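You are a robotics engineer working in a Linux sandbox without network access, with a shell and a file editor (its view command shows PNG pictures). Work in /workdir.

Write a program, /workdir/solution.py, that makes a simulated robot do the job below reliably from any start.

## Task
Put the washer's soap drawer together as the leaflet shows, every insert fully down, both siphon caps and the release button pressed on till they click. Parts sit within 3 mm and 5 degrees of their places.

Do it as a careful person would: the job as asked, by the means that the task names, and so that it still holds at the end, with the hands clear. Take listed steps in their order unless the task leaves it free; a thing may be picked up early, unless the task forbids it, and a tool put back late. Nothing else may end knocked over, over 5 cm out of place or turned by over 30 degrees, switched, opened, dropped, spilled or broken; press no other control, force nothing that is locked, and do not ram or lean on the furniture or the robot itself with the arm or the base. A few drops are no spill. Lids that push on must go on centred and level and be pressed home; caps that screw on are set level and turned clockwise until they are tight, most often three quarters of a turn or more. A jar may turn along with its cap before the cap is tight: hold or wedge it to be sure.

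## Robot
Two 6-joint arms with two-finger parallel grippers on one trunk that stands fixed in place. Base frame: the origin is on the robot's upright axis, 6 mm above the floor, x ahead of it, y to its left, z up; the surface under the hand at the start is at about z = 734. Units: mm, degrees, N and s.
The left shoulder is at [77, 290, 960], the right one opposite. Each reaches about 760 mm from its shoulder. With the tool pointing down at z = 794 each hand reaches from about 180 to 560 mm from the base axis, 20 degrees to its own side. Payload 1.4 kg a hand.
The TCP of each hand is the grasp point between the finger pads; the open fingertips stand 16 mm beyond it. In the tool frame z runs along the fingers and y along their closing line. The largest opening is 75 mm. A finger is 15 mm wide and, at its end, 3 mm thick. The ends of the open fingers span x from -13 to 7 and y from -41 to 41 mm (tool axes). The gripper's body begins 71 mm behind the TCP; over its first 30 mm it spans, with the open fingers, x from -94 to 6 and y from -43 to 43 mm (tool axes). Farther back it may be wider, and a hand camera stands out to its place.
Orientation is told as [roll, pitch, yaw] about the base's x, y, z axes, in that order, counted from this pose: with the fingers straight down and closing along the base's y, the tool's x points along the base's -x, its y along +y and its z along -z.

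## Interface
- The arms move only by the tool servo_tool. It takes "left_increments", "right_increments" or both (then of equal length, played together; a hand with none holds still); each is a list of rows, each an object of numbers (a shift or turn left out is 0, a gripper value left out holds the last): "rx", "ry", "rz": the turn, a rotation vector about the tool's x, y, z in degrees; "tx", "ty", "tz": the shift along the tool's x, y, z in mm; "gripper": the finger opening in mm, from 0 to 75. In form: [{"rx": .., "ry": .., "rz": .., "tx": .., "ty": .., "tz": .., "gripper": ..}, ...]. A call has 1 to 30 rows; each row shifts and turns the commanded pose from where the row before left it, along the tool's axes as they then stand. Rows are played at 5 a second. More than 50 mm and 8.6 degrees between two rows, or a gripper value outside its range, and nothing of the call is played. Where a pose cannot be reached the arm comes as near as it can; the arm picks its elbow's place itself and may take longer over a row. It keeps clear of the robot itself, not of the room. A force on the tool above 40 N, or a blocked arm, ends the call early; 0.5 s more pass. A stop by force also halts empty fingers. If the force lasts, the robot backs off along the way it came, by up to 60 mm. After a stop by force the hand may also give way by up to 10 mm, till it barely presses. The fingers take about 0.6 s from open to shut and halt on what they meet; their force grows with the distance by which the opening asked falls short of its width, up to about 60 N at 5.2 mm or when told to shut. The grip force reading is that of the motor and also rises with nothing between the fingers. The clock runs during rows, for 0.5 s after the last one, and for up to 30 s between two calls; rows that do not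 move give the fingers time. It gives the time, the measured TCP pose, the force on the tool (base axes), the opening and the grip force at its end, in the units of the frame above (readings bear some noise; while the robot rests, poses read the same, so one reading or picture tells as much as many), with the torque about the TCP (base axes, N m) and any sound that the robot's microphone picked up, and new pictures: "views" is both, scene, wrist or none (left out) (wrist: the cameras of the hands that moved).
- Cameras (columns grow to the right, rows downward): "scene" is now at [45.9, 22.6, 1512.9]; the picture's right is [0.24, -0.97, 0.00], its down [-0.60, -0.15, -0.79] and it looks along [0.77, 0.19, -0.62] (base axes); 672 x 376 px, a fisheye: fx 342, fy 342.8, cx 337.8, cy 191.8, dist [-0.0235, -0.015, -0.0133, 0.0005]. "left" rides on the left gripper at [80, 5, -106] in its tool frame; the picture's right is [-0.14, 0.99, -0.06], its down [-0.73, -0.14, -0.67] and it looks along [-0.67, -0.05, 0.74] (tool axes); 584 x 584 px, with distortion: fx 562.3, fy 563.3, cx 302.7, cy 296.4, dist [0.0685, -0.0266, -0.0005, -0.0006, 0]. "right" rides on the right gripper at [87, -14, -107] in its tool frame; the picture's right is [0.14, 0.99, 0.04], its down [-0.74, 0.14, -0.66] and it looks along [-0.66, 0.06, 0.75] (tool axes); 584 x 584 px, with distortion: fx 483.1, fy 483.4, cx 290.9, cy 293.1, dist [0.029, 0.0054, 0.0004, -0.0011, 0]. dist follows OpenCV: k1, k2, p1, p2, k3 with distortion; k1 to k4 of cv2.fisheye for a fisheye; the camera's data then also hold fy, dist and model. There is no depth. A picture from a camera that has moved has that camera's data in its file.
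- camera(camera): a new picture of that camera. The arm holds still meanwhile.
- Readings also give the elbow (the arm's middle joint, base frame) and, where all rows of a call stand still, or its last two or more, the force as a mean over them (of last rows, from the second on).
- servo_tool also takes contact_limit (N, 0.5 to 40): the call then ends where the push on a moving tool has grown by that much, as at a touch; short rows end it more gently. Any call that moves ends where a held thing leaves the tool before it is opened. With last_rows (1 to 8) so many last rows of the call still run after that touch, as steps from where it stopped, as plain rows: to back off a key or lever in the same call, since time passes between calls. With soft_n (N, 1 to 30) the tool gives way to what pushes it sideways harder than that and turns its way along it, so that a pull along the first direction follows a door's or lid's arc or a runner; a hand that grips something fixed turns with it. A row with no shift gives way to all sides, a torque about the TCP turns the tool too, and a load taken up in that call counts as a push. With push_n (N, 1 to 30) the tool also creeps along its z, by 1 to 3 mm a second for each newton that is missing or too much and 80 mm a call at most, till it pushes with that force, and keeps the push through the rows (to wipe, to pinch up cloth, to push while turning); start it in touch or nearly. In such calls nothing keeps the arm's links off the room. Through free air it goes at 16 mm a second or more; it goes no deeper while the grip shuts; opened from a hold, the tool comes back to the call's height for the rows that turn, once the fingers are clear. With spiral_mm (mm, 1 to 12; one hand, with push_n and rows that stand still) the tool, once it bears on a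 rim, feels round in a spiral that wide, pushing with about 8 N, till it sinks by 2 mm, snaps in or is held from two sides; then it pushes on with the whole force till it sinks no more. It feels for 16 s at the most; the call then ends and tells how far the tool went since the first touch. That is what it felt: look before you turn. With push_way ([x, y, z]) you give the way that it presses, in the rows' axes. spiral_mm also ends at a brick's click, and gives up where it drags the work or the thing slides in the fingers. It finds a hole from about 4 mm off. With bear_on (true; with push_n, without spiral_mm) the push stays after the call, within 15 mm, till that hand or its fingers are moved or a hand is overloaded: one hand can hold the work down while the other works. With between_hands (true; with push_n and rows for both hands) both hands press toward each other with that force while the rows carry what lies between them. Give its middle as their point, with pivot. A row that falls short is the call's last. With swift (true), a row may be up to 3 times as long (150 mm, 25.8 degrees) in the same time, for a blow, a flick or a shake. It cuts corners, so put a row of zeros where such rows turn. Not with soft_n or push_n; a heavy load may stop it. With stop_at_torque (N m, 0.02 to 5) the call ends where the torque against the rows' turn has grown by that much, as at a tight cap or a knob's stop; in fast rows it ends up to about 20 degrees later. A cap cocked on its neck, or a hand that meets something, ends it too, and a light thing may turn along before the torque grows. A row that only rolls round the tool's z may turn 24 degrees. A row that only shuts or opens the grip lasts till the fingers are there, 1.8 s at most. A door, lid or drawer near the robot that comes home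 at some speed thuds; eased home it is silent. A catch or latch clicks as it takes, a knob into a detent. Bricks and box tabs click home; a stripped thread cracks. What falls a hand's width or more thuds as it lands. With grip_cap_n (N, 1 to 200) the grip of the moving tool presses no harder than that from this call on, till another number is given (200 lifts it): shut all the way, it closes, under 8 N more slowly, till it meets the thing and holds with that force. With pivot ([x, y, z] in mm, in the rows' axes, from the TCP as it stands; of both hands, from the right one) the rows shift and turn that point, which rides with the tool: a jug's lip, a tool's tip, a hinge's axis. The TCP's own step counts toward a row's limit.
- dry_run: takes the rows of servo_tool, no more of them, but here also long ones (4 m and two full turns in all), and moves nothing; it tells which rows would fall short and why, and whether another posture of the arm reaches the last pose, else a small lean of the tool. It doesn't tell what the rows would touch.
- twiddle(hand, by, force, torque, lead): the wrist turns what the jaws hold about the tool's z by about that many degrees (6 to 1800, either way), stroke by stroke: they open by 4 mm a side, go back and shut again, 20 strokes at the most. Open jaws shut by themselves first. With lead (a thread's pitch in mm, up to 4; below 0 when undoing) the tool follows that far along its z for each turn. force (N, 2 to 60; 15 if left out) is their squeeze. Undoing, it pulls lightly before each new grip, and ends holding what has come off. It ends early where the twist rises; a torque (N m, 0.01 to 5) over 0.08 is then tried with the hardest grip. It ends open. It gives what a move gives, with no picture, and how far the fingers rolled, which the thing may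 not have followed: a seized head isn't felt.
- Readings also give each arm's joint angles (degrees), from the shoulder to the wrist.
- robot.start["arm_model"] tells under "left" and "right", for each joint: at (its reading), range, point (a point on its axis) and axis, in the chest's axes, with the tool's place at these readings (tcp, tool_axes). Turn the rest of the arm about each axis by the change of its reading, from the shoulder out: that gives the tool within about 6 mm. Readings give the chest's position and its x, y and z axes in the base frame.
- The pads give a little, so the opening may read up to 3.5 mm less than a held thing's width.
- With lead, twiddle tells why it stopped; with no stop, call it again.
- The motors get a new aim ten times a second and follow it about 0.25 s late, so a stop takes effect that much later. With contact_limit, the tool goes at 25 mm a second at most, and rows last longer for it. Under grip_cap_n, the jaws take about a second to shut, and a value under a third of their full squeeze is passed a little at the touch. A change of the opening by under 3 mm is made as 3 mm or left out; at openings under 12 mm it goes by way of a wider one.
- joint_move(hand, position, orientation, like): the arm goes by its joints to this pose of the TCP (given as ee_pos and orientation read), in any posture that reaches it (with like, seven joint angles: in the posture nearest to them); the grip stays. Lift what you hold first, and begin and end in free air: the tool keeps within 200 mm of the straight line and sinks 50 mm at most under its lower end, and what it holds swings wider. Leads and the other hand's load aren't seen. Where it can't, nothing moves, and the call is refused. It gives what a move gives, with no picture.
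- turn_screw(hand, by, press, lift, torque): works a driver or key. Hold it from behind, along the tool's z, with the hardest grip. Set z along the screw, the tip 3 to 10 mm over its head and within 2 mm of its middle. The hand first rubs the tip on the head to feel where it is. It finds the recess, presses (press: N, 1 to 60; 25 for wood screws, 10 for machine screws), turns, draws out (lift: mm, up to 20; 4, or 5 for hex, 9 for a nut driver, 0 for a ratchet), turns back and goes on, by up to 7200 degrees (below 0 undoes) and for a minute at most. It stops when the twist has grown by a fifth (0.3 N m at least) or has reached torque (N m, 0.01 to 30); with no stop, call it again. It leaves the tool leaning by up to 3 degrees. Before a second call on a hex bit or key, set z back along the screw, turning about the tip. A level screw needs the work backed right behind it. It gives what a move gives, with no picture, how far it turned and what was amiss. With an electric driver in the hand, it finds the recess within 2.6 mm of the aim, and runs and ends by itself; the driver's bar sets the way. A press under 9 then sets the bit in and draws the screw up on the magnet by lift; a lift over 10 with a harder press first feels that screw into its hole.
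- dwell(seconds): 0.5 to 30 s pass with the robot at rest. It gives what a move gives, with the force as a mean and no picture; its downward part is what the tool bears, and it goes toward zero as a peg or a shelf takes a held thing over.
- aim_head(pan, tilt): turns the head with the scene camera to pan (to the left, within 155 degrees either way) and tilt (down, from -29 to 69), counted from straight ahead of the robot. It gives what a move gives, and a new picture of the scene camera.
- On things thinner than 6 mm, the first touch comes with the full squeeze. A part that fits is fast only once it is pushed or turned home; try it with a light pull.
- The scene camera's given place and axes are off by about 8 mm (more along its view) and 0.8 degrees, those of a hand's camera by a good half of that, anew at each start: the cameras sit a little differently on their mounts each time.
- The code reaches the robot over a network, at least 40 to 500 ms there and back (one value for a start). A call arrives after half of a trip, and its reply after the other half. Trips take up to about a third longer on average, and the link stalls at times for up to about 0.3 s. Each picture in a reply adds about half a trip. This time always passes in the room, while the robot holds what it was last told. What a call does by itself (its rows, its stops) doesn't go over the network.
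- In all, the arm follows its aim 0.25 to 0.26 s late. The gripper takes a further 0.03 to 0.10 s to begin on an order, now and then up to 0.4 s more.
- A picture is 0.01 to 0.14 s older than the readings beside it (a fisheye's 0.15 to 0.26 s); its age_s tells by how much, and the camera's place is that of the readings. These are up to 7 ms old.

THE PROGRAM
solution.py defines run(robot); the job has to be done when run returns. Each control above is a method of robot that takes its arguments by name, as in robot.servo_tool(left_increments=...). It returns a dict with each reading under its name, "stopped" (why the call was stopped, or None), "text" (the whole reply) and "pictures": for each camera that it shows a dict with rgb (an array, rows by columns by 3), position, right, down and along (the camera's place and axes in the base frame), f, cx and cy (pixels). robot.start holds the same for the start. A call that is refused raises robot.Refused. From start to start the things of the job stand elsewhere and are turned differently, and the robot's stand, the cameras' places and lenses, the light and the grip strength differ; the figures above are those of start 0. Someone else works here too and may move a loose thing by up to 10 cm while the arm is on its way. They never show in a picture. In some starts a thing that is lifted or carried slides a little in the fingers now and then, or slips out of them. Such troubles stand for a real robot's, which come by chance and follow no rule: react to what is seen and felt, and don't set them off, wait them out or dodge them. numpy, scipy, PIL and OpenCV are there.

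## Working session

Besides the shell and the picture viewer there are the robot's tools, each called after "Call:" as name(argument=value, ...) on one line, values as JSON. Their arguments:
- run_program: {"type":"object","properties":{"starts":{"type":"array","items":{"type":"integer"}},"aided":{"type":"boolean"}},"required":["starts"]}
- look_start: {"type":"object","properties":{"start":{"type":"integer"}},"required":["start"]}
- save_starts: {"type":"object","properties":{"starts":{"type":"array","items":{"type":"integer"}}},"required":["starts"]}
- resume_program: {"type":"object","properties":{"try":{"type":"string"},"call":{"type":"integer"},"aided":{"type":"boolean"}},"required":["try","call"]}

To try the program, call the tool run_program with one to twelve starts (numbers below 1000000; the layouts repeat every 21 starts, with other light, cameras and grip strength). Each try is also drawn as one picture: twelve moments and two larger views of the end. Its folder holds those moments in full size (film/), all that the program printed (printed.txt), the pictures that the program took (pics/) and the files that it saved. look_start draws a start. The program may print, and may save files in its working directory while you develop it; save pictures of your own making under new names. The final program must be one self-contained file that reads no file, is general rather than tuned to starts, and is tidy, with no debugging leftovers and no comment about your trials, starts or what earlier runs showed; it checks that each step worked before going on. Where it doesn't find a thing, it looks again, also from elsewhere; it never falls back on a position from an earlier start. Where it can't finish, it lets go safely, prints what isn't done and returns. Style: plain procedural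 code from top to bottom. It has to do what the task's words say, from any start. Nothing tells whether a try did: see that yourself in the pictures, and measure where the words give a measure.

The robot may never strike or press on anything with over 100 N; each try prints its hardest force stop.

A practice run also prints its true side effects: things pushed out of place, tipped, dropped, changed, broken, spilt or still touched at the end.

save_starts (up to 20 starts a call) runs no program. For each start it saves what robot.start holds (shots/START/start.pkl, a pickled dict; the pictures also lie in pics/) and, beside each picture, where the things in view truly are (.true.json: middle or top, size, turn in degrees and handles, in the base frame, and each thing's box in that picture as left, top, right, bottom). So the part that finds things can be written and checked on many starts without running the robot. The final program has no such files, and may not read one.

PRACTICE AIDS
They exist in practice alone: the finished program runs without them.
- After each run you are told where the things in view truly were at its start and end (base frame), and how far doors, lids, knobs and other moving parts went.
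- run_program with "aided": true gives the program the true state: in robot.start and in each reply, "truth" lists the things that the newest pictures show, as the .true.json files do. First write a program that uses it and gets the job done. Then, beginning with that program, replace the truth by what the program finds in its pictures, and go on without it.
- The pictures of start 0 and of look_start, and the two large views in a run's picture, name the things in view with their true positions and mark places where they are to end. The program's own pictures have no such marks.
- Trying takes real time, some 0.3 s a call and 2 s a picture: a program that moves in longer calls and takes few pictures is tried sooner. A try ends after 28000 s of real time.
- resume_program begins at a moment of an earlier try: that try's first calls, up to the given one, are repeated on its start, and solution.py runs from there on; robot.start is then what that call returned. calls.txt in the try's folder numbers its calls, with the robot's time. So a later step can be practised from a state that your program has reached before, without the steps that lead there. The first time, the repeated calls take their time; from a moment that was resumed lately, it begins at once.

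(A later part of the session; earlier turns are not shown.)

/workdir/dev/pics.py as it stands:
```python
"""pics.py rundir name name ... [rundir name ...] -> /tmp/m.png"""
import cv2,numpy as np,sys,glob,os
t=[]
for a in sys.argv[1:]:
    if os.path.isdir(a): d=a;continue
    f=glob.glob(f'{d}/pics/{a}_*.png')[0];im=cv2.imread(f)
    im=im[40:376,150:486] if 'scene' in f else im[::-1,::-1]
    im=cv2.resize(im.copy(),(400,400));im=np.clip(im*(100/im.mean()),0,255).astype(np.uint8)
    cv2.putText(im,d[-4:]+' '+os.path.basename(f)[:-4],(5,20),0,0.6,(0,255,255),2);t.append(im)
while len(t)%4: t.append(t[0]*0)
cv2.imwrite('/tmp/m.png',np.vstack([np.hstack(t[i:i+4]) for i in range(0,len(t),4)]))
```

Call:
run_program(starts=[2031,9465,9467,9462,9470,9455,9458,9463,9460,9461,9466,9453])

```text
start 2031: the program ran to its end; ended at 537 s after 288 calls; force stops 0; side effects: none; picture: runs/050_start2031/film.png
truly, at the start (base frame, mm): grey divider middle [475.0, 125.0, 783.0], turned 76.0 degrees; green liquid gate middle [601.0, 81.0, 783.0], turned 77.0 degrees; yellow strainer middle [436.0, -326.0, 783.0], turned 50.0 degrees; blue grille middle [681.0, -434.0, 762.0], turned 1.0 degrees; front panel middle [556.0, 224.0, 785.0], turned 88.0 degrees; blue siphon cap middle [613.0, -138.0, 760.0], turned 179.0 degrees; blue siphon cap middle [684.0, -380.0, 748.0], turned -3.0 degrees; orange release button middle [504.0, -484.0, 747.0], turned -30.0 degrees
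truly, at the end (base frame, mm): grey divider middle [540.0, -116.0, 787.0], turned 90.0 degrees; green liquid gate middle [601.0, 81.0, 783.0], turned 77.0 degrees; yellow strainer middle [436.0, -326.0, 783.0], turned 50.0 degrees; blue grille middle [741.0, -446.0, 751.0], turned 5.0 degrees; front panel middle [556.0, 224.0, 785.0], turned 88.0 degrees; blue siphon cap middle [540.0, -58.0, 774.0], turned 60.0 degrees; blue siphon cap middle [540.0, -181.0, 774.0], turned 36.0 degrees; orange release button middle [504.0, -484.0, 747.0], turned -30.0 degrees
Stopped because the grille cannot be gripped where it lies. Not done: grille, liquid gate, strainer, release button, front panel.

start 9465: the program ran to its end; ended at 993 s after 548 calls; force stops 0; side effects: none; picture: runs/050_start9465/film.png
truly, at the start (base frame, mm): grey divider middle [476.0, 225.0, 775.0], turned 76.0 degrees; green liquid gate middle [601.0, 181.0, 775.0], turned 77.0 degrees; yellow strainer middle [436.0, -226.0, 775.0], turned 50.0 degrees; blue grille middle [681.0, -335.0, 754.0], turned 1.0 degrees; front panel middle [556.0, 324.0, 777.0], turned 88.0 degrees; blue siphon cap middle [684.0, -280.0, 740.0], turned -3.0 degrees; orange release button middle [504.0, -384.0, 739.0], turned -30.0 degrees; soap drawer middle [511.0, -28.0, 768.0], turned -90.0 degrees; drawer work board middle [551.0, -16.0, 745.0], turned -90.0 degrees
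truly, at the end (base frame, mm): grey divider middle [541.0, -17.0, 779.0], turned 90.0 degrees; green liquid gate middle [483.0, 8.0, 779.0], turned 89.0 degrees; yellow strainer middle [482.0, -102.0, 779.0], turned 90.0 degrees; blue grille middle [540.0, -72.0, 796.0], turned 90.0 degrees; front panel middle [511.0, 104.0, 778.0], turned -90.0 degrees; blue siphon cap middle [541.0, 41.0, 766.0], turned 166.0 degrees
The soap drawer is put together.

start 9467: the program ran to its end; ended at 887 s after 476 calls; force stops 0; side effects: none; picture: runs/050_start9467/film.png
truly, at the start (base frame, mm): grey divider middle [444.0, 116.0, 782.0], turned 93.0 degrees; green liquid gate middle [565.0, 148.0, 782.0], turned 95.0 degrees; yellow strainer middle [515.0, -278.0, 782.0], turned -132.0 degrees; blue grille middle [604.0, -393.0, 763.0], turned 167.0 degrees; front panel middle [445.0, 175.0, 784.0], turned -64.0 degrees; blue siphon cap middle [569.0, 108.0, 759.0], turned 84.0 degrees; blue siphon cap middle [516.0, 98.0, 759.0], turned 101.0 degrees; orange release button middle [502.0, -445.0, 746.0], turned 19.0 degrees; soap drawer middle [507.0, -90.0, 775.0], turned -85.0 degrees; drawer work board middle [546.0, -75.0, 752.0], turned -85.0 degrees
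truly, at the end (base frame, mm): grey divider middle [535.0, -76.0, 786.0], turned 95.0 degrees; green liquid gate middle [474.0, -57.0, 786.0], turned 95.0 degrees; yellow strainer middle [485.0, -166.0, 786.0], turned -85.0 degrees; blue grille middle [540.0, -132.0, 803.0], turned -85.0 degrees; front panel middle [494.0, 41.0, 785.0], turned -85.0 degrees; blue siphon cap middle [529.0, -18.0, 774.0], turned -161.0 degrees; orange release button middle [517.0, -206.0, 795.0], turned 21.0 degrees
The soap drawer is put together.

start 9462: the program ran to its end; ended at 847 s after 481 calls; force stops 0; side effects: none; picture: runs/050_start9462/film.png
truly, at the start (base frame, mm): grey divider middle [597.0, 86.0, 777.0], turned -90.0 degrees; green liquid gate middle [498.0, 117.0, 777.0], turned 85.0 degrees; yellow strainer middle [381.0, -276.0, 765.0], turned 85.0 degrees; blue grille middle [540.0, -388.0, 757.0], turned 84.0 degrees; front panel middle [463.0, 228.0, 779.0], turned 173.0 degrees; blue siphon cap middle [629.0, 143.0, 754.0], turned -31.0 degrees; blue siphon cap middle [607.0, -432.0, 754.0], turned 168.0 degrees; soap drawer middle [504.0, -115.0, 770.0], turned -95.0 degrees; drawer work board middle [545.0, -107.0, 747.0], turned -95.0 degrees
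truly, at the end (base frame, mm): grey divider middle [534.0, -107.0, 781.0], turned -95.0 degrees; green liquid gate middle [478.0, -77.0, 781.0], turned 85.0 degrees; yellow strainer middle [469.0, -186.0, 781.0], turned 85.0 degrees; blue grille middle [529.0, -163.0, 797.0], turned -95.0 degrees; front panel middle [515.0, 16.0, 780.0], turned -95.0 degrees; blue siphon cap middle [539.0, -49.0, 768.0], turned -157.0 degrees; orange release button middle [495.0, -232.0, 789.0], turned 79.0 degrees
The soap drawer is put together.

start 9470: the program ran to its end; ended at 591 s after 254 calls; force stops 0; side effects: none; picture: runs/050_start9470/film.png
truly, at the start (base frame, mm): grey divider middle [468.0, 116.0, 792.0], turned 101.0 degrees; green liquid gate middle [560.0, 136.0, 792.0], turned 92.0 degrees; yellow strainer middle [382.0, -417.0, 785.0], turned 126.0 degrees; blue grille middle [549.0, -414.0, 772.0], turned 105.0 degrees; front panel middle [563.0, 199.0, 794.0], turned -81.0 degrees; blue siphon cap middle [691.0, 96.0, 757.0], turned -148.0 degrees; blue siphon cap middle [615.0, -258.0, 769.0], turned 131.0 degrees; orange release button middle [395.0, -220.0, 756.0], turned 180.0 degrees; soap drawer middle [488.0, -98.0, 785.0], turned -88.0 degrees; drawer work board middle [527.0, -85.0, 762.0], turned -88.0 degrees
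truly, at the end (base frame, mm): grey divider middle [468.0, 116.0, 792.0], turned 101.0 degrees; green liquid gate middle [560.0, 136.0, 792.0], turned 92.0 degrees; yellow strainer middle [382.0, -417.0, 785.0], turned 126.0 degrees; blue grille middle [549.0, -414.0, 772.0], turned 105.0 degrees; front panel middle [563.0, 199.0, 794.0], turned -81.0 degrees; blue siphon cap middle [841.0, 170.0, 757.0], turned -138.0 degrees; orange release button middle [395.0, -220.0, 756.0], turned 180.0 degrees
Stopped because the cap is not to be found. Not done: first siphon cap, second siphon cap, divider, grille, liquid gate, strainer, release button, front panel.

start 9455: the program ran to its end; ended at 1168 s after 551 calls; force stops 0; side effects: none; picture: runs/050_start9455/film.png
truly, at the start (base frame, mm): grey divider middle [460.0, 130.0, 792.0], turned 84.0 degrees; green liquid gate middle [557.0, 160.0, 792.0], turned 95.0 degrees; yellow strainer middle [411.0, -398.0, 785.0], turned 18.0 degrees; blue grille middle [649.0, -397.0, 772.0], turned -136.0 degrees; front panel middle [555.0, 223.0, 794.0], turned -126.0 degrees; blue siphon cap middle [561.0, 116.0, 769.0], turned 145.0 degrees
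truly, at the end (base frame, mm): grey divider middle [525.0, -61.0, 796.0], turned 95.0 degrees; green liquid gate middle [465.0, -42.0, 796.0], turned 95.0 degrees; yellow strainer middle [474.0, -151.0, 796.0], turned 95.0 degrees; blue grille middle [530.0, -118.0, 812.0], turned -85.0 degrees; front panel middle [485.0, 56.0, 795.0], turned -85.0 degrees; blue siphon cap middle [520.0, -4.0, 783.0], turned -170.0 degrees; orange release button middle [507.0, -192.0, 804.0], turned -24.0 degrees
The soap drawer is put together.

start 9458: the program ran to its end; ended at 977 s after 534 calls; force stops 0; side effects: none; picture: runs/050_start9458/film.png
truly, at the start (base frame, mm): green liquid gate middle [620.0, 56.0, 778.0], turned 75.0 degrees; yellow strainer middle [416.0, -393.0, 778.0], turned 28.0 degrees; blue grille middle [603.0, -509.0, 758.0], turned -6.0 degrees; front panel middle [594.0, 153.0, 780.0], turned 61.0 degrees; blue siphon cap middle [725.0, -189.0, 742.0], turned 24.0 degrees; blue siphon cap middle [527.0, -531.0, 755.0], turned -179.0 degrees; orange release button middle [415.0, -452.0, 754.0], turned 21.0 degrees; soap drawer middle [515.0, -190.0, 771.0], turned -96.0 degrees; drawer work board middle [556.0, -183.0, 748.0], turned -96.0 degrees
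truly, at the end (base frame, mm): grey divider middle [545.0, -182.0, 782.0], turned -96.0 degrees; green liquid gate middle [490.0, -151.0, 782.0], turned 84.0 degrees; yellow strainer middle [478.0, -260.0, 782.0], turned 84.0 degrees; blue grille middle [539.0, -238.0, 798.0], turned -96.0 degrees; front panel middle [530.0, -59.0, 781.0], turned -96.0 degrees; blue siphon cap middle [552.0, -124.0, 769.0], turned 33.0 degrees; orange release button middle [502.0, -306.0, 790.0], turned -112.0 degrees; soap drawer middle [515.0, -190.0, 771.0], turned -97.0 degrees
The soap drawer is put together.

start 9463: the program ran to its end; ended at 861 s after 473 calls; force stops 0; side effects: none; picture: runs/050_start9463/film.png
truly, at the start (base frame, mm): grey divider middle [455.0, 158.0, 784.0], turned 93.0 degrees; green liquid gate middle [560.0, 164.0, 784.0], turned 94.0 degrees; yellow strainer middle [396.0, -363.0, 772.0], turned 20.0 degrees; blue grille middle [592.0, -337.0, 765.0], turned 3.0 degrees; front panel middle [422.0, 211.0, 786.0], turned -115.0 degrees; blue siphon cap middle [579.0, -241.0, 761.0], turned -49.0 degrees; orange release button middle [408.0, -221.0, 748.0], turned 21.0 degrees; soap drawer middle [494.0, -72.0, 777.0], turned -87.0 degrees; drawer work board middle [533.0, -58.0, 754.0], turned -87.0 degrees
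truly, at the end (base frame, mm): grey divider middle [523.0, -58.0, 788.0], turned 93.0 degrees; green liquid gate middle [463.0, -37.0, 788.0], turned 93.0 degrees; yellow strainer middle [469.0, -147.0, 788.0], turned 93.0 degrees; blue grille middle [526.0, -115.0, 805.0], turned 94.0 degrees; front panel middle [486.0, 60.0, 787.0], turned -87.0 degrees; blue siphon cap middle [519.0, -1.0, 776.0], turned -145.0 degrees; orange release button middle [501.0, -188.0, 797.0], turned -65.0 degrees
The soap drawer is put together.

start 9460: the program ran to its end; ended at 1005 s after 577 calls; force stops 0; side effects: none; picture: runs/050_start9460/film.png
truly, at the start (base frame, mm): grey divider middle [553.0, 168.0, 793.0], turned -106.0 degrees; green liquid gate middle [465.0, 141.0, 793.0], turned -87.0 degrees; yellow strainer middle [327.0, -240.0, 787.0], turned 128.0 degrees; blue grille middle [535.0, -418.0, 773.0], turned -31.0 degrees; front panel middle [425.0, 230.0, 795.0], turned 109.0 degrees; blue siphon cap middle [604.0, 181.0, 769.0], turned -155.0 degrees; blue siphon cap middle [463.0, -371.0, 769.0], turned 160.0 degrees; orange release button middle [324.0, -174.0, 757.0], turned 76.0 degrees; soap drawer middle [453.0, -73.0, 786.0], turned -96.0 degrees; drawer work board middle [494.0, -66.0, 763.0], turned -96.0 degrees
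truly, at the end (base frame, mm): grey divider middle [484.0, -65.0, 797.0], turned -97.0 degrees; green liquid gate middle [427.0, -34.0, 797.0], turned -97.0 degrees; yellow strainer middle [416.0, -143.0, 797.0], turned 84.0 degrees; blue grille middle [477.0, -121.0, 813.0], turned 84.0 degrees; front panel middle [468.0, 58.0, 796.0], turned -97.0 degrees; blue siphon cap middle [490.0, -8.0, 784.0], turned 172.0 degrees; orange release button middle [440.0, -189.0, 805.0], turned -68.0 degrees
The soap drawer is put together.

start 9461: the program ran to its end; ended at 1148 s after 507 calls; force stops 0; side effects: none; picture: runs/050_start9461/film.png
truly, at the start (base frame, mm): grey divider middle [437.0, 199.0, 775.0], turned 74.0 degrees; green liquid gate middle [537.0, 235.0, 775.0], turned 93.0 degrees; yellow strainer middle [404.0, -360.0, 770.0], turned 78.0 degrees; blue grille middle [537.0, -275.0, 756.0], turned -122.0 degrees; front panel middle [466.0, 303.0, 777.0], turned 110.0 degrees; blue siphon cap middle [509.0, 271.0, 752.0], turned -166.0 degrees; blue siphon cap middle [625.0, -316.0, 752.0], turned 165.0 degrees; orange release button middle [394.0, -253.0, 739.0], turned -94.0 degrees
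truly, at the end (base frame, mm): grey divider middle [500.0, 13.0, 779.0], turned 93.0 degrees; green liquid gate middle [440.0, 34.0, 779.0], turned 93.0 degrees; yellow strainer middle [447.0, -75.0, 779.0], turned 93.0 degrees; blue grille middle [503.0, -42.0, 796.0], turned -87.0 degrees; front panel middle [464.0, 132.0, 778.0], turned -87.0 degrees; blue siphon cap middle [496.0, 71.0, 766.0], turned 96.0 degrees
The soap drawer is put together.

start 9466: the program ran to its end; ended at 840 s after 468 calls; force stops 0; side effects: none; picture: runs/050_start9466/film.png
truly, at the start (base frame, mm): grey divider middle [454.0, 185.0, 782.0], turned 87.0 degrees; green liquid gate middle [559.0, 179.0, 782.0], turned -93.0 degrees; yellow strainer middle [450.0, -231.0, 782.0], turned 92.0 degrees; blue grille middle [587.0, -369.0, 763.0], turned 42.0 degrees; front panel middle [424.0, 257.0, 784.0], turned -72.0 degrees; blue siphon cap middle [612.0, 32.0, 759.0], turned -154.0 degrees; blue siphon cap middle [630.0, -190.0, 747.0], turned 14.0 degrees; orange release button middle [390.0, -344.0, 758.0], turned 80.0 degrees; soap drawer middle [466.0, -48.0, 775.0], turned -93.0 degrees; drawer work board middle [506.0, -38.0, 752.0], turned -93.0 degrees
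truly, at the end (base frame, mm): grey divider middle [496.0, -38.0, 786.0], turned 87.0 degrees; green liquid gate middle [439.0, -10.0, 786.0], turned -93.0 degrees; yellow strainer middle [433.0, -120.0, 786.0], turned 87.0 degrees; blue grille middle [492.0, -94.0, 803.0], turned 87.0 degrees; front panel middle [473.0, 84.0, 785.0], turned -93.0 degrees; blue siphon cap middle [499.0, 20.0, 774.0], turned -72.0 degrees
The soap drawer is put together.

start 9453: the program ran to its end; ended at 856 s after 479 calls; force stops 0; side effects: none; picture: runs/050_start9453/film.png
truly, at the start (base frame, mm): grey divider middle [416.0, 261.0, 781.0], turned 77.0 degrees; green liquid gate middle [516.0, 222.0, 781.0], turned 92.0 degrees; yellow strainer middle [468.0, -283.0, 781.0], turned -69.0 degrees; blue grille middle [554.0, -236.0, 761.0], turned -178.0 degrees; front panel middle [540.0, 337.0, 783.0], turned 43.0 degrees; blue siphon cap middle [620.0, -171.0, 758.0], turned -135.0 degrees; orange release button middle [398.0, -234.0, 757.0], turned 169.0 degrees
truly, at the end (base frame, mm): grey divider middle [482.0, 23.0, 785.0], turned 93.0 degrees; green liquid gate middle [422.0, 44.0, 785.0], turned 93.0 degrees; yellow strainer middle [429.0, -66.0, 785.0], turned -87.0 degrees; blue grille middle [485.0, -33.0, 801.0], turned -87.0 degrees; front panel middle [446.0, 141.0, 784.0], turned -87.0 degrees; blue siphon cap middle [479.0, 81.0, 772.0], turned 3.0 degrees; orange release button middle [460.0, -107.0, 793.0], turned 27.0 degrees
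The soap drawer is put together.
```

```bash
cd /workdir; ls runs/050_start9470/pics/*.png | xargs -n1 basename | tr '\n' ' ' | sed 's/.png//g'; echo; sed -n '28,175p' runs/050_start9470/calls.txt | awk '{printf "%s:%s:%s ", $1,int($2),substr($4,1,3)}'; echo; echo; ls runs/050_start2031/pics/*.png | xargs -n1 basename | tail -22 | tr '\n' ' ' | sed 's/.png//g';  tail -45 runs/050_start2031/calls.txt | awk '{printf "%s:%s:%s ", $1,int($2),substr($4,1,3)}'
```

```text
000_left 000_right 000_scene 003_scene 006_left 009_left 011_left 014_left 017_left 021_right 024_right 026_right 030_right 032_right 035_right 038_right 043_left 047_left 073_left 076_left 078_left 082_scene 084_left 087_left 089_right 091_right 094_right 096_right 098_right 101_right 103_right 105_left 108_left 110_left 112_left 116_right 119_scene 121_left 123_left 126_right 128_right 130_right 132_right 135_right 137_right 139_right 141_left 144_left 146_left 148_left 152_right 155_scene 157_left 159_left 161_right 164_right 166_right 168_right 170_right 172_right 175_right 177_left 179_left 181_left 183_left 187_right 190_scene 192_left 194_left 196_right 198_right 201_right 203_right 205_right 207_right 209_right 211_left 214_left 216_left 218_left 221_right 225_scene 227_left 229_left 231_right 233_right 235_right 238_right 240_right 242_right 244_right 246_left 248_left 250_left 253_left 256_right 259_scene 261_left 263_left 265_right 267_right 269_right 271_right 274_right 276_right 278_right 280_left 282_left 284_left 286_left 290_right 
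28:87:cam 29:93:ser 30:111:ser 31:111:cam 32:121:ser 33:122:joi 34:122:cam 35:124:ser 36:126:ser 37:127:ser 38:128:ser 39:129:ser 40:131:ser 41:132:ser 42:134:ser 43:136:ser 44:137:ser 45:138:ser 46:139:ser 47:140:ser 48:141:ser 49:143:ser 50:144:ser 51:145:ser 52:147:ser 53:149:ser 54:151:ser 55:156:ser 56:156:cam 57:159:ser 58:160:cam 59:162:ser 60:163:cam 61:168:ser 62:169:ser 63:171:aim 64:178:ser 65:178:cam 66:181:ser 67:181:cam 68:185:ser 69:185:cam 70:189:ser 71:189:cam 72:192:ser 73:192:cam 74:196:ser 75:196:cam 76:200:ser 77:200:cam 78:203:ser 79:203:cam 80:207:ser 81:208:cam 82:212:ser 83:212:cam 84:216:ser 85:217:cam 86:220:ser 87:220:cam 88:224:ser 89:224:cam 90:228:ser 91:233:ser 92:233:cam 93:235:ser 94:240:ser 95:241:aim 96:248:ser 97:248:cam 98:251:ser 99:251:cam 100:255:ser 101:255:cam 102:259:ser 103:259:cam 104:261:ser 105:261:cam 106:265:ser 107:266:cam 108:269:ser 109:269:cam 110:272:ser 111:273:cam 112:277:ser 113:277:cam 114:281:ser 115:282:cam 116:286:ser 117:286:cam 118:289:ser 119:289:cam 120:293:ser 121:293:cam 122:298:ser 123:302:ser 124:302:cam 125:304:ser 126:309:ser 127:310:aim 128:318:ser 129:318:cam 130:320:ser 131:321:cam 132:324:ser 133:325:cam 134:328:ser 135:329:cam 136:331:ser 137:332:cam 138:336:ser 139:336:cam 140:339:ser 141:339:cam 142:343:ser 143:343:cam 144:347:ser 145:347:cam 146:352:ser 147:352:cam 148:356:ser 149:356:cam 150:359:ser 151:359:cam 152:363:ser 153:364:cam 154:368:ser 155:372:ser 156:373:cam 157:375:ser 158:379:ser 159:380:aim 160:388:ser 161:388:cam 162:391:ser 163:391:cam 164:395:ser 165:395:cam 166:399:ser 167:399:cam 168:401:ser 169:402:cam 170:406:ser 171:406:cam 172:409:ser 173:410:cam 174:413:ser 175:413:cam 

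239_left 243_scene 245_left 247_left 249_left 252_left 266_left 267_right 282_right 283_left 286_right 287_left 306_right 307_left 309_right 311_right 313_right 315_right 317_right 319_right 321_right 323_right 244:470:ser 245:471:joi 246:475:ser 247:475:cam 248:475:cam 249:480:ser 250:480:cam 251:480:cam 252:484:ser 253:485:ser 254:485:ser 255:486:ser 256:488:ser 257:489:ser 258:491:ser 259:492:ser 260:493:ser 261:495:ser 262:496:ser 263:497:ser 264:499:ser 265:500:ser 266:501:ser 267:502:ser 268:505:ser 269:505:cam 270:505:cam 271:511:ser 272:511:cam 273:514:ser 274:514:cam 275:517:ser 276:517:cam 277:519:ser 278:519:cam 279:521:ser 280:521:cam 281:523:ser 282:523:cam 283:526:ser 284:526:cam 285:528:ser 286:528:cam 287:533:ser 288:536:ser 
```

View /workdir/runs/050_start9470/film.png

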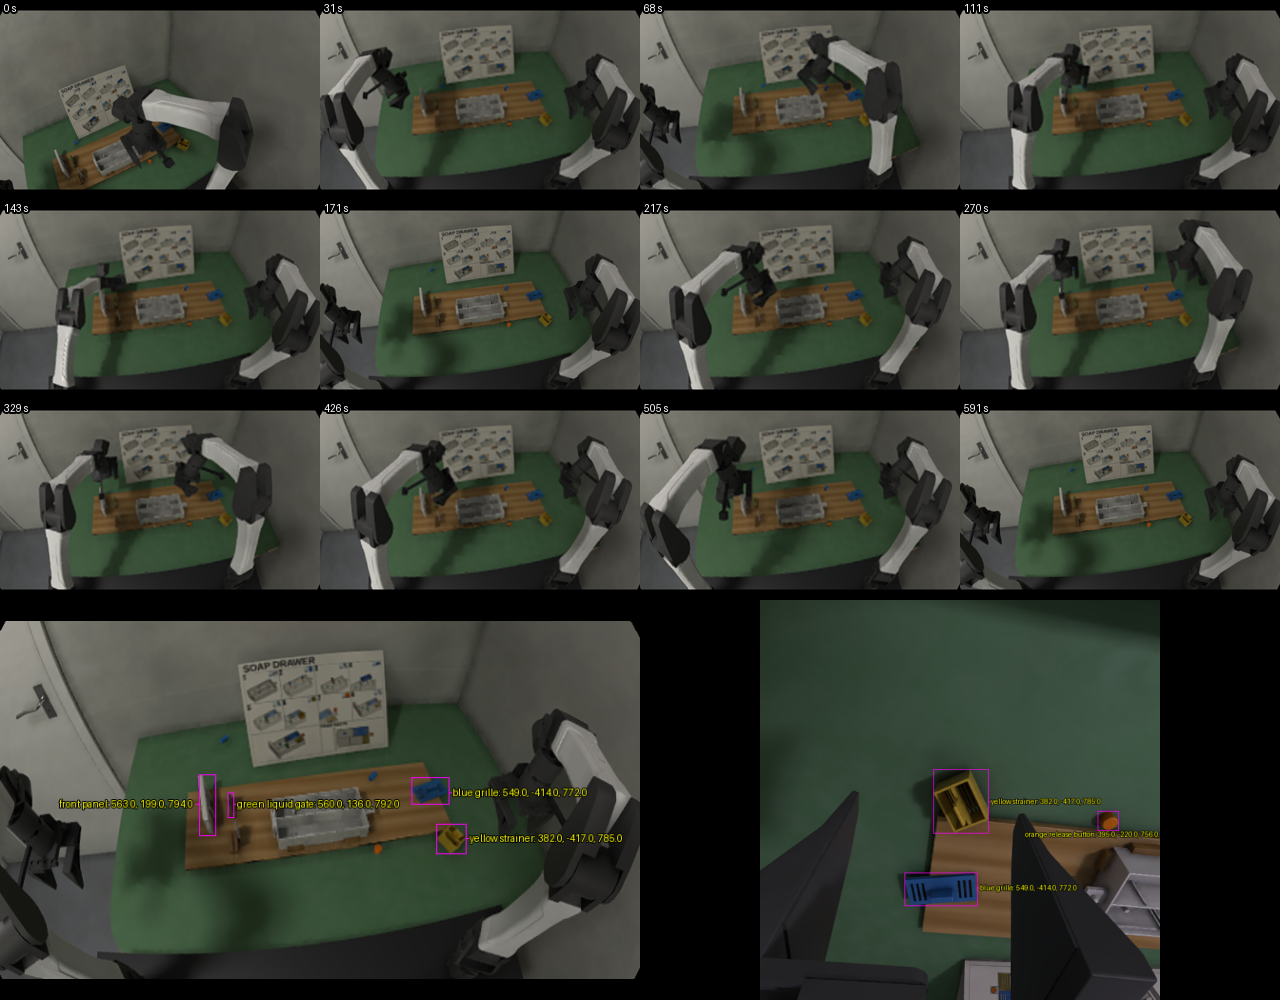

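```bash
cd /workdir && python dev/pics.py runs/050_start9470 043 047 073 076 runs/050_start2031 267 282 286 306 287 307 309 313; sed -n '1,115p' src/h_handle.py
```

```text
# ---------------------------------------------------------------------------
# Taking parts and setting them down
# ---------------------------------------------------------------------------
def lose(part):
    """Note that a part's pose is no longer known."""
    for hand, arm in ARMS.items():
        if arm["held"] is part:
            part["pose"], arm["held"] = tool_now(hand) @ part["in_hand"], None
    part["last"] = np.r_[part["pose"][:2, 3], WORLD["board"][2, 3]]
    part["pose"] = None
    return Trouble(f"the {part['kind']} is not where it should be")


def check_hold(hand):
    part = ARMS[hand]["held"]
    if ARMS[hand]["gap"] < max(part["width"] / 2 - 1, 0.6):
        raise lose(part)


def lift(robot, hand, height):
    """Lift the held part straight up, unless it holds fast."""
    relax(robot, hand)
    rise(robot, hand, 20, 6)
    log("lift", ARMS[hand]["force"])
    if ARMS[hand]["force"][2] < -8:
        kind = ARMS[hand]["held"]["kind"]
        let_go(robot, hand, 10)
        raise Trouble(f"the {kind} does not come free")
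    if height > 25:
        rise(robot, hand, height - 20, 8)
    check_hold(hand)


def jog_level(robot, hand, goal, tolerance=3.0):
    """Jog the fingers to their height in the goal pose, as far as they are free to go. Gives their miss."""
    for jogs_left in range(3, -1, -1):
        miss = apply(tool_now(hand) - goal, PINCH)
        if -2.5 < miss[2] < tolerance or not jogs_left or not jog(robot, hand, np.sign(miss[2])):
            break
    return miss


def descend(robot, hand, goal, tolerance):
    """Lower the open fingers round a part, anew if one comes down on top of it. Tells whether they got there."""
    tips = placed_balls(goal, hand_balls(hand, ARMS[hand]["gap"]))
    floor, aim = max((ground_height(tips[:, :3]) - tips @ (0, 0, 1, -1)).max(), 0), goal
    for _ in range(3):
        settle(robot, hand, goal, tolerance=tolerance)
        go_straight(robot, hand, aim, 8)
        miss = jog_level(robot, hand, goal)
        log("  descend", miss, floor)
        if miss[2] < floor + 5.5:
            settle(robot, hand, goal, tolerance=1.3, tries=4)
            return True
        rise(robot, hand, 20)
        aim = shifted(aim, miss * (-0.7, -0.7, 0))
    return False


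def scoop(robot, hand, goal, gap):
    """Narrow fingers whose closing line slopes, and slide them down and on till the part lies deep between them."""
    upward, miss = goal[:3, 1] * np.sign(goal[2, 1]), apply(tool_now(hand) - goal, PINCH)
    play(robot, hand, [ARMS[hand]["aim"]] * 2, gap)
    for force in (1, 2, 2.6, 3.3, 4.2, 5.3, 6.5):
        lean_on(robot, hand, 1.5 * (miss[2] > 2), force * unit(upward * (1, 1, 0)))
        miss = apply(tool_now(hand) - goal, PINCH)
        log("  sloping", force, miss, miss @ upward, ARMS[hand]["force"])
        if miss @ upward > (1 if force < 2 else -1) or force > 13 * upward[2] - 0.5:
            break


def grasp(robot, part, move, goal):
    """Shut the fingers, which stand near the goal pose, on a part. Tells whether they hold it."""
    hand = move["hand"]
    grip, width, _ = (column[move["grip"]] for column in grip_table(hand, part["kind"]))
    relax(robot, hand, min(width + 16, move["opening"]))
    if part["pose"] is not None:
        jog_level(robot, hand, straddling(goal, ARMS[hand]["gap"] - width), 3.7)
        if abs(goal[2, 1]) > 0.15:
            scoop(robot, hand, goal, width + 5)
    play(robot, hand, [ARMS[hand]["aim"]] * 3, 0)
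    log("gripped", ARMS[hand]["gap"], difference(tool_now(hand), goal, apply(goal, PINCH)))
    if not max(width - 4.5, 0.6) < ARMS[hand]["gap"] < width + 2:
        relax(robot, hand, move["opening"])
        return False
    slip = apply(inv(tool_now(hand)) @ goal, PINCH) - PINCH
    part.update(pose=None, in_hand=shifted(inv(grip), slip * (1, 0, 1)), width=width, grip=move["grip"])
    ARMS[hand]["held"] = part
    return True


def take(robot, part, move):
    """Come over a part, see where it is from there unless it is hidden, grip it and lift it."""
    hand = move["hand"]
    part.setdefault("bad grips", []).append((hand, move["grip"]))
    goal = move["start"] @ grip_table(hand, part["kind"])[0][move["grip"]]
    come_over(robot, hand, within_reach(hand, goal), 30, move["opening"])
    view = registered(hand_view(robot, hand))
    if in_sight(view, apply(part["pose"], KINDS[part["kind"]]["shape"]["filling"]), screens_for(part)).mean() > 0.45:
        fit = track_lying(part, [view], 0.1)
        log("take", part["kind"], fit["merit"], fit["count"], difference(fit["pose"], part["pose"], fit["pivot"]))
        if fit["merit"] < 0.3:
            raise lose(part)
        pinch = apply(goal, PINCH)
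        goal = nudged(goal, difference(fit["pose"], part["pose"], pinch) * (1, 1, 1, 0, 0, 1), pinch)
    goal, spare = within_reach(hand, goal), move["opening"] - grip_table(hand, part["kind"])[1][move["grip"]]
    if norm((straddling(goal, spare) - tool_now(hand))[:2, 3]) > 5:
        go_straight(robot, hand, shifted(straddling(goal, spare), 30 * Z))
    if not (descend(robot, hand, straddling(goal, spare), spare / 9) and grasp(robot, part, move, goal)):
        rise(robot, hand, 50)
        raise Trouble(f"the fingers missed the {part['kind']}")
    lift(robot, hand, 50)
    part["bad grips"].pop()
```

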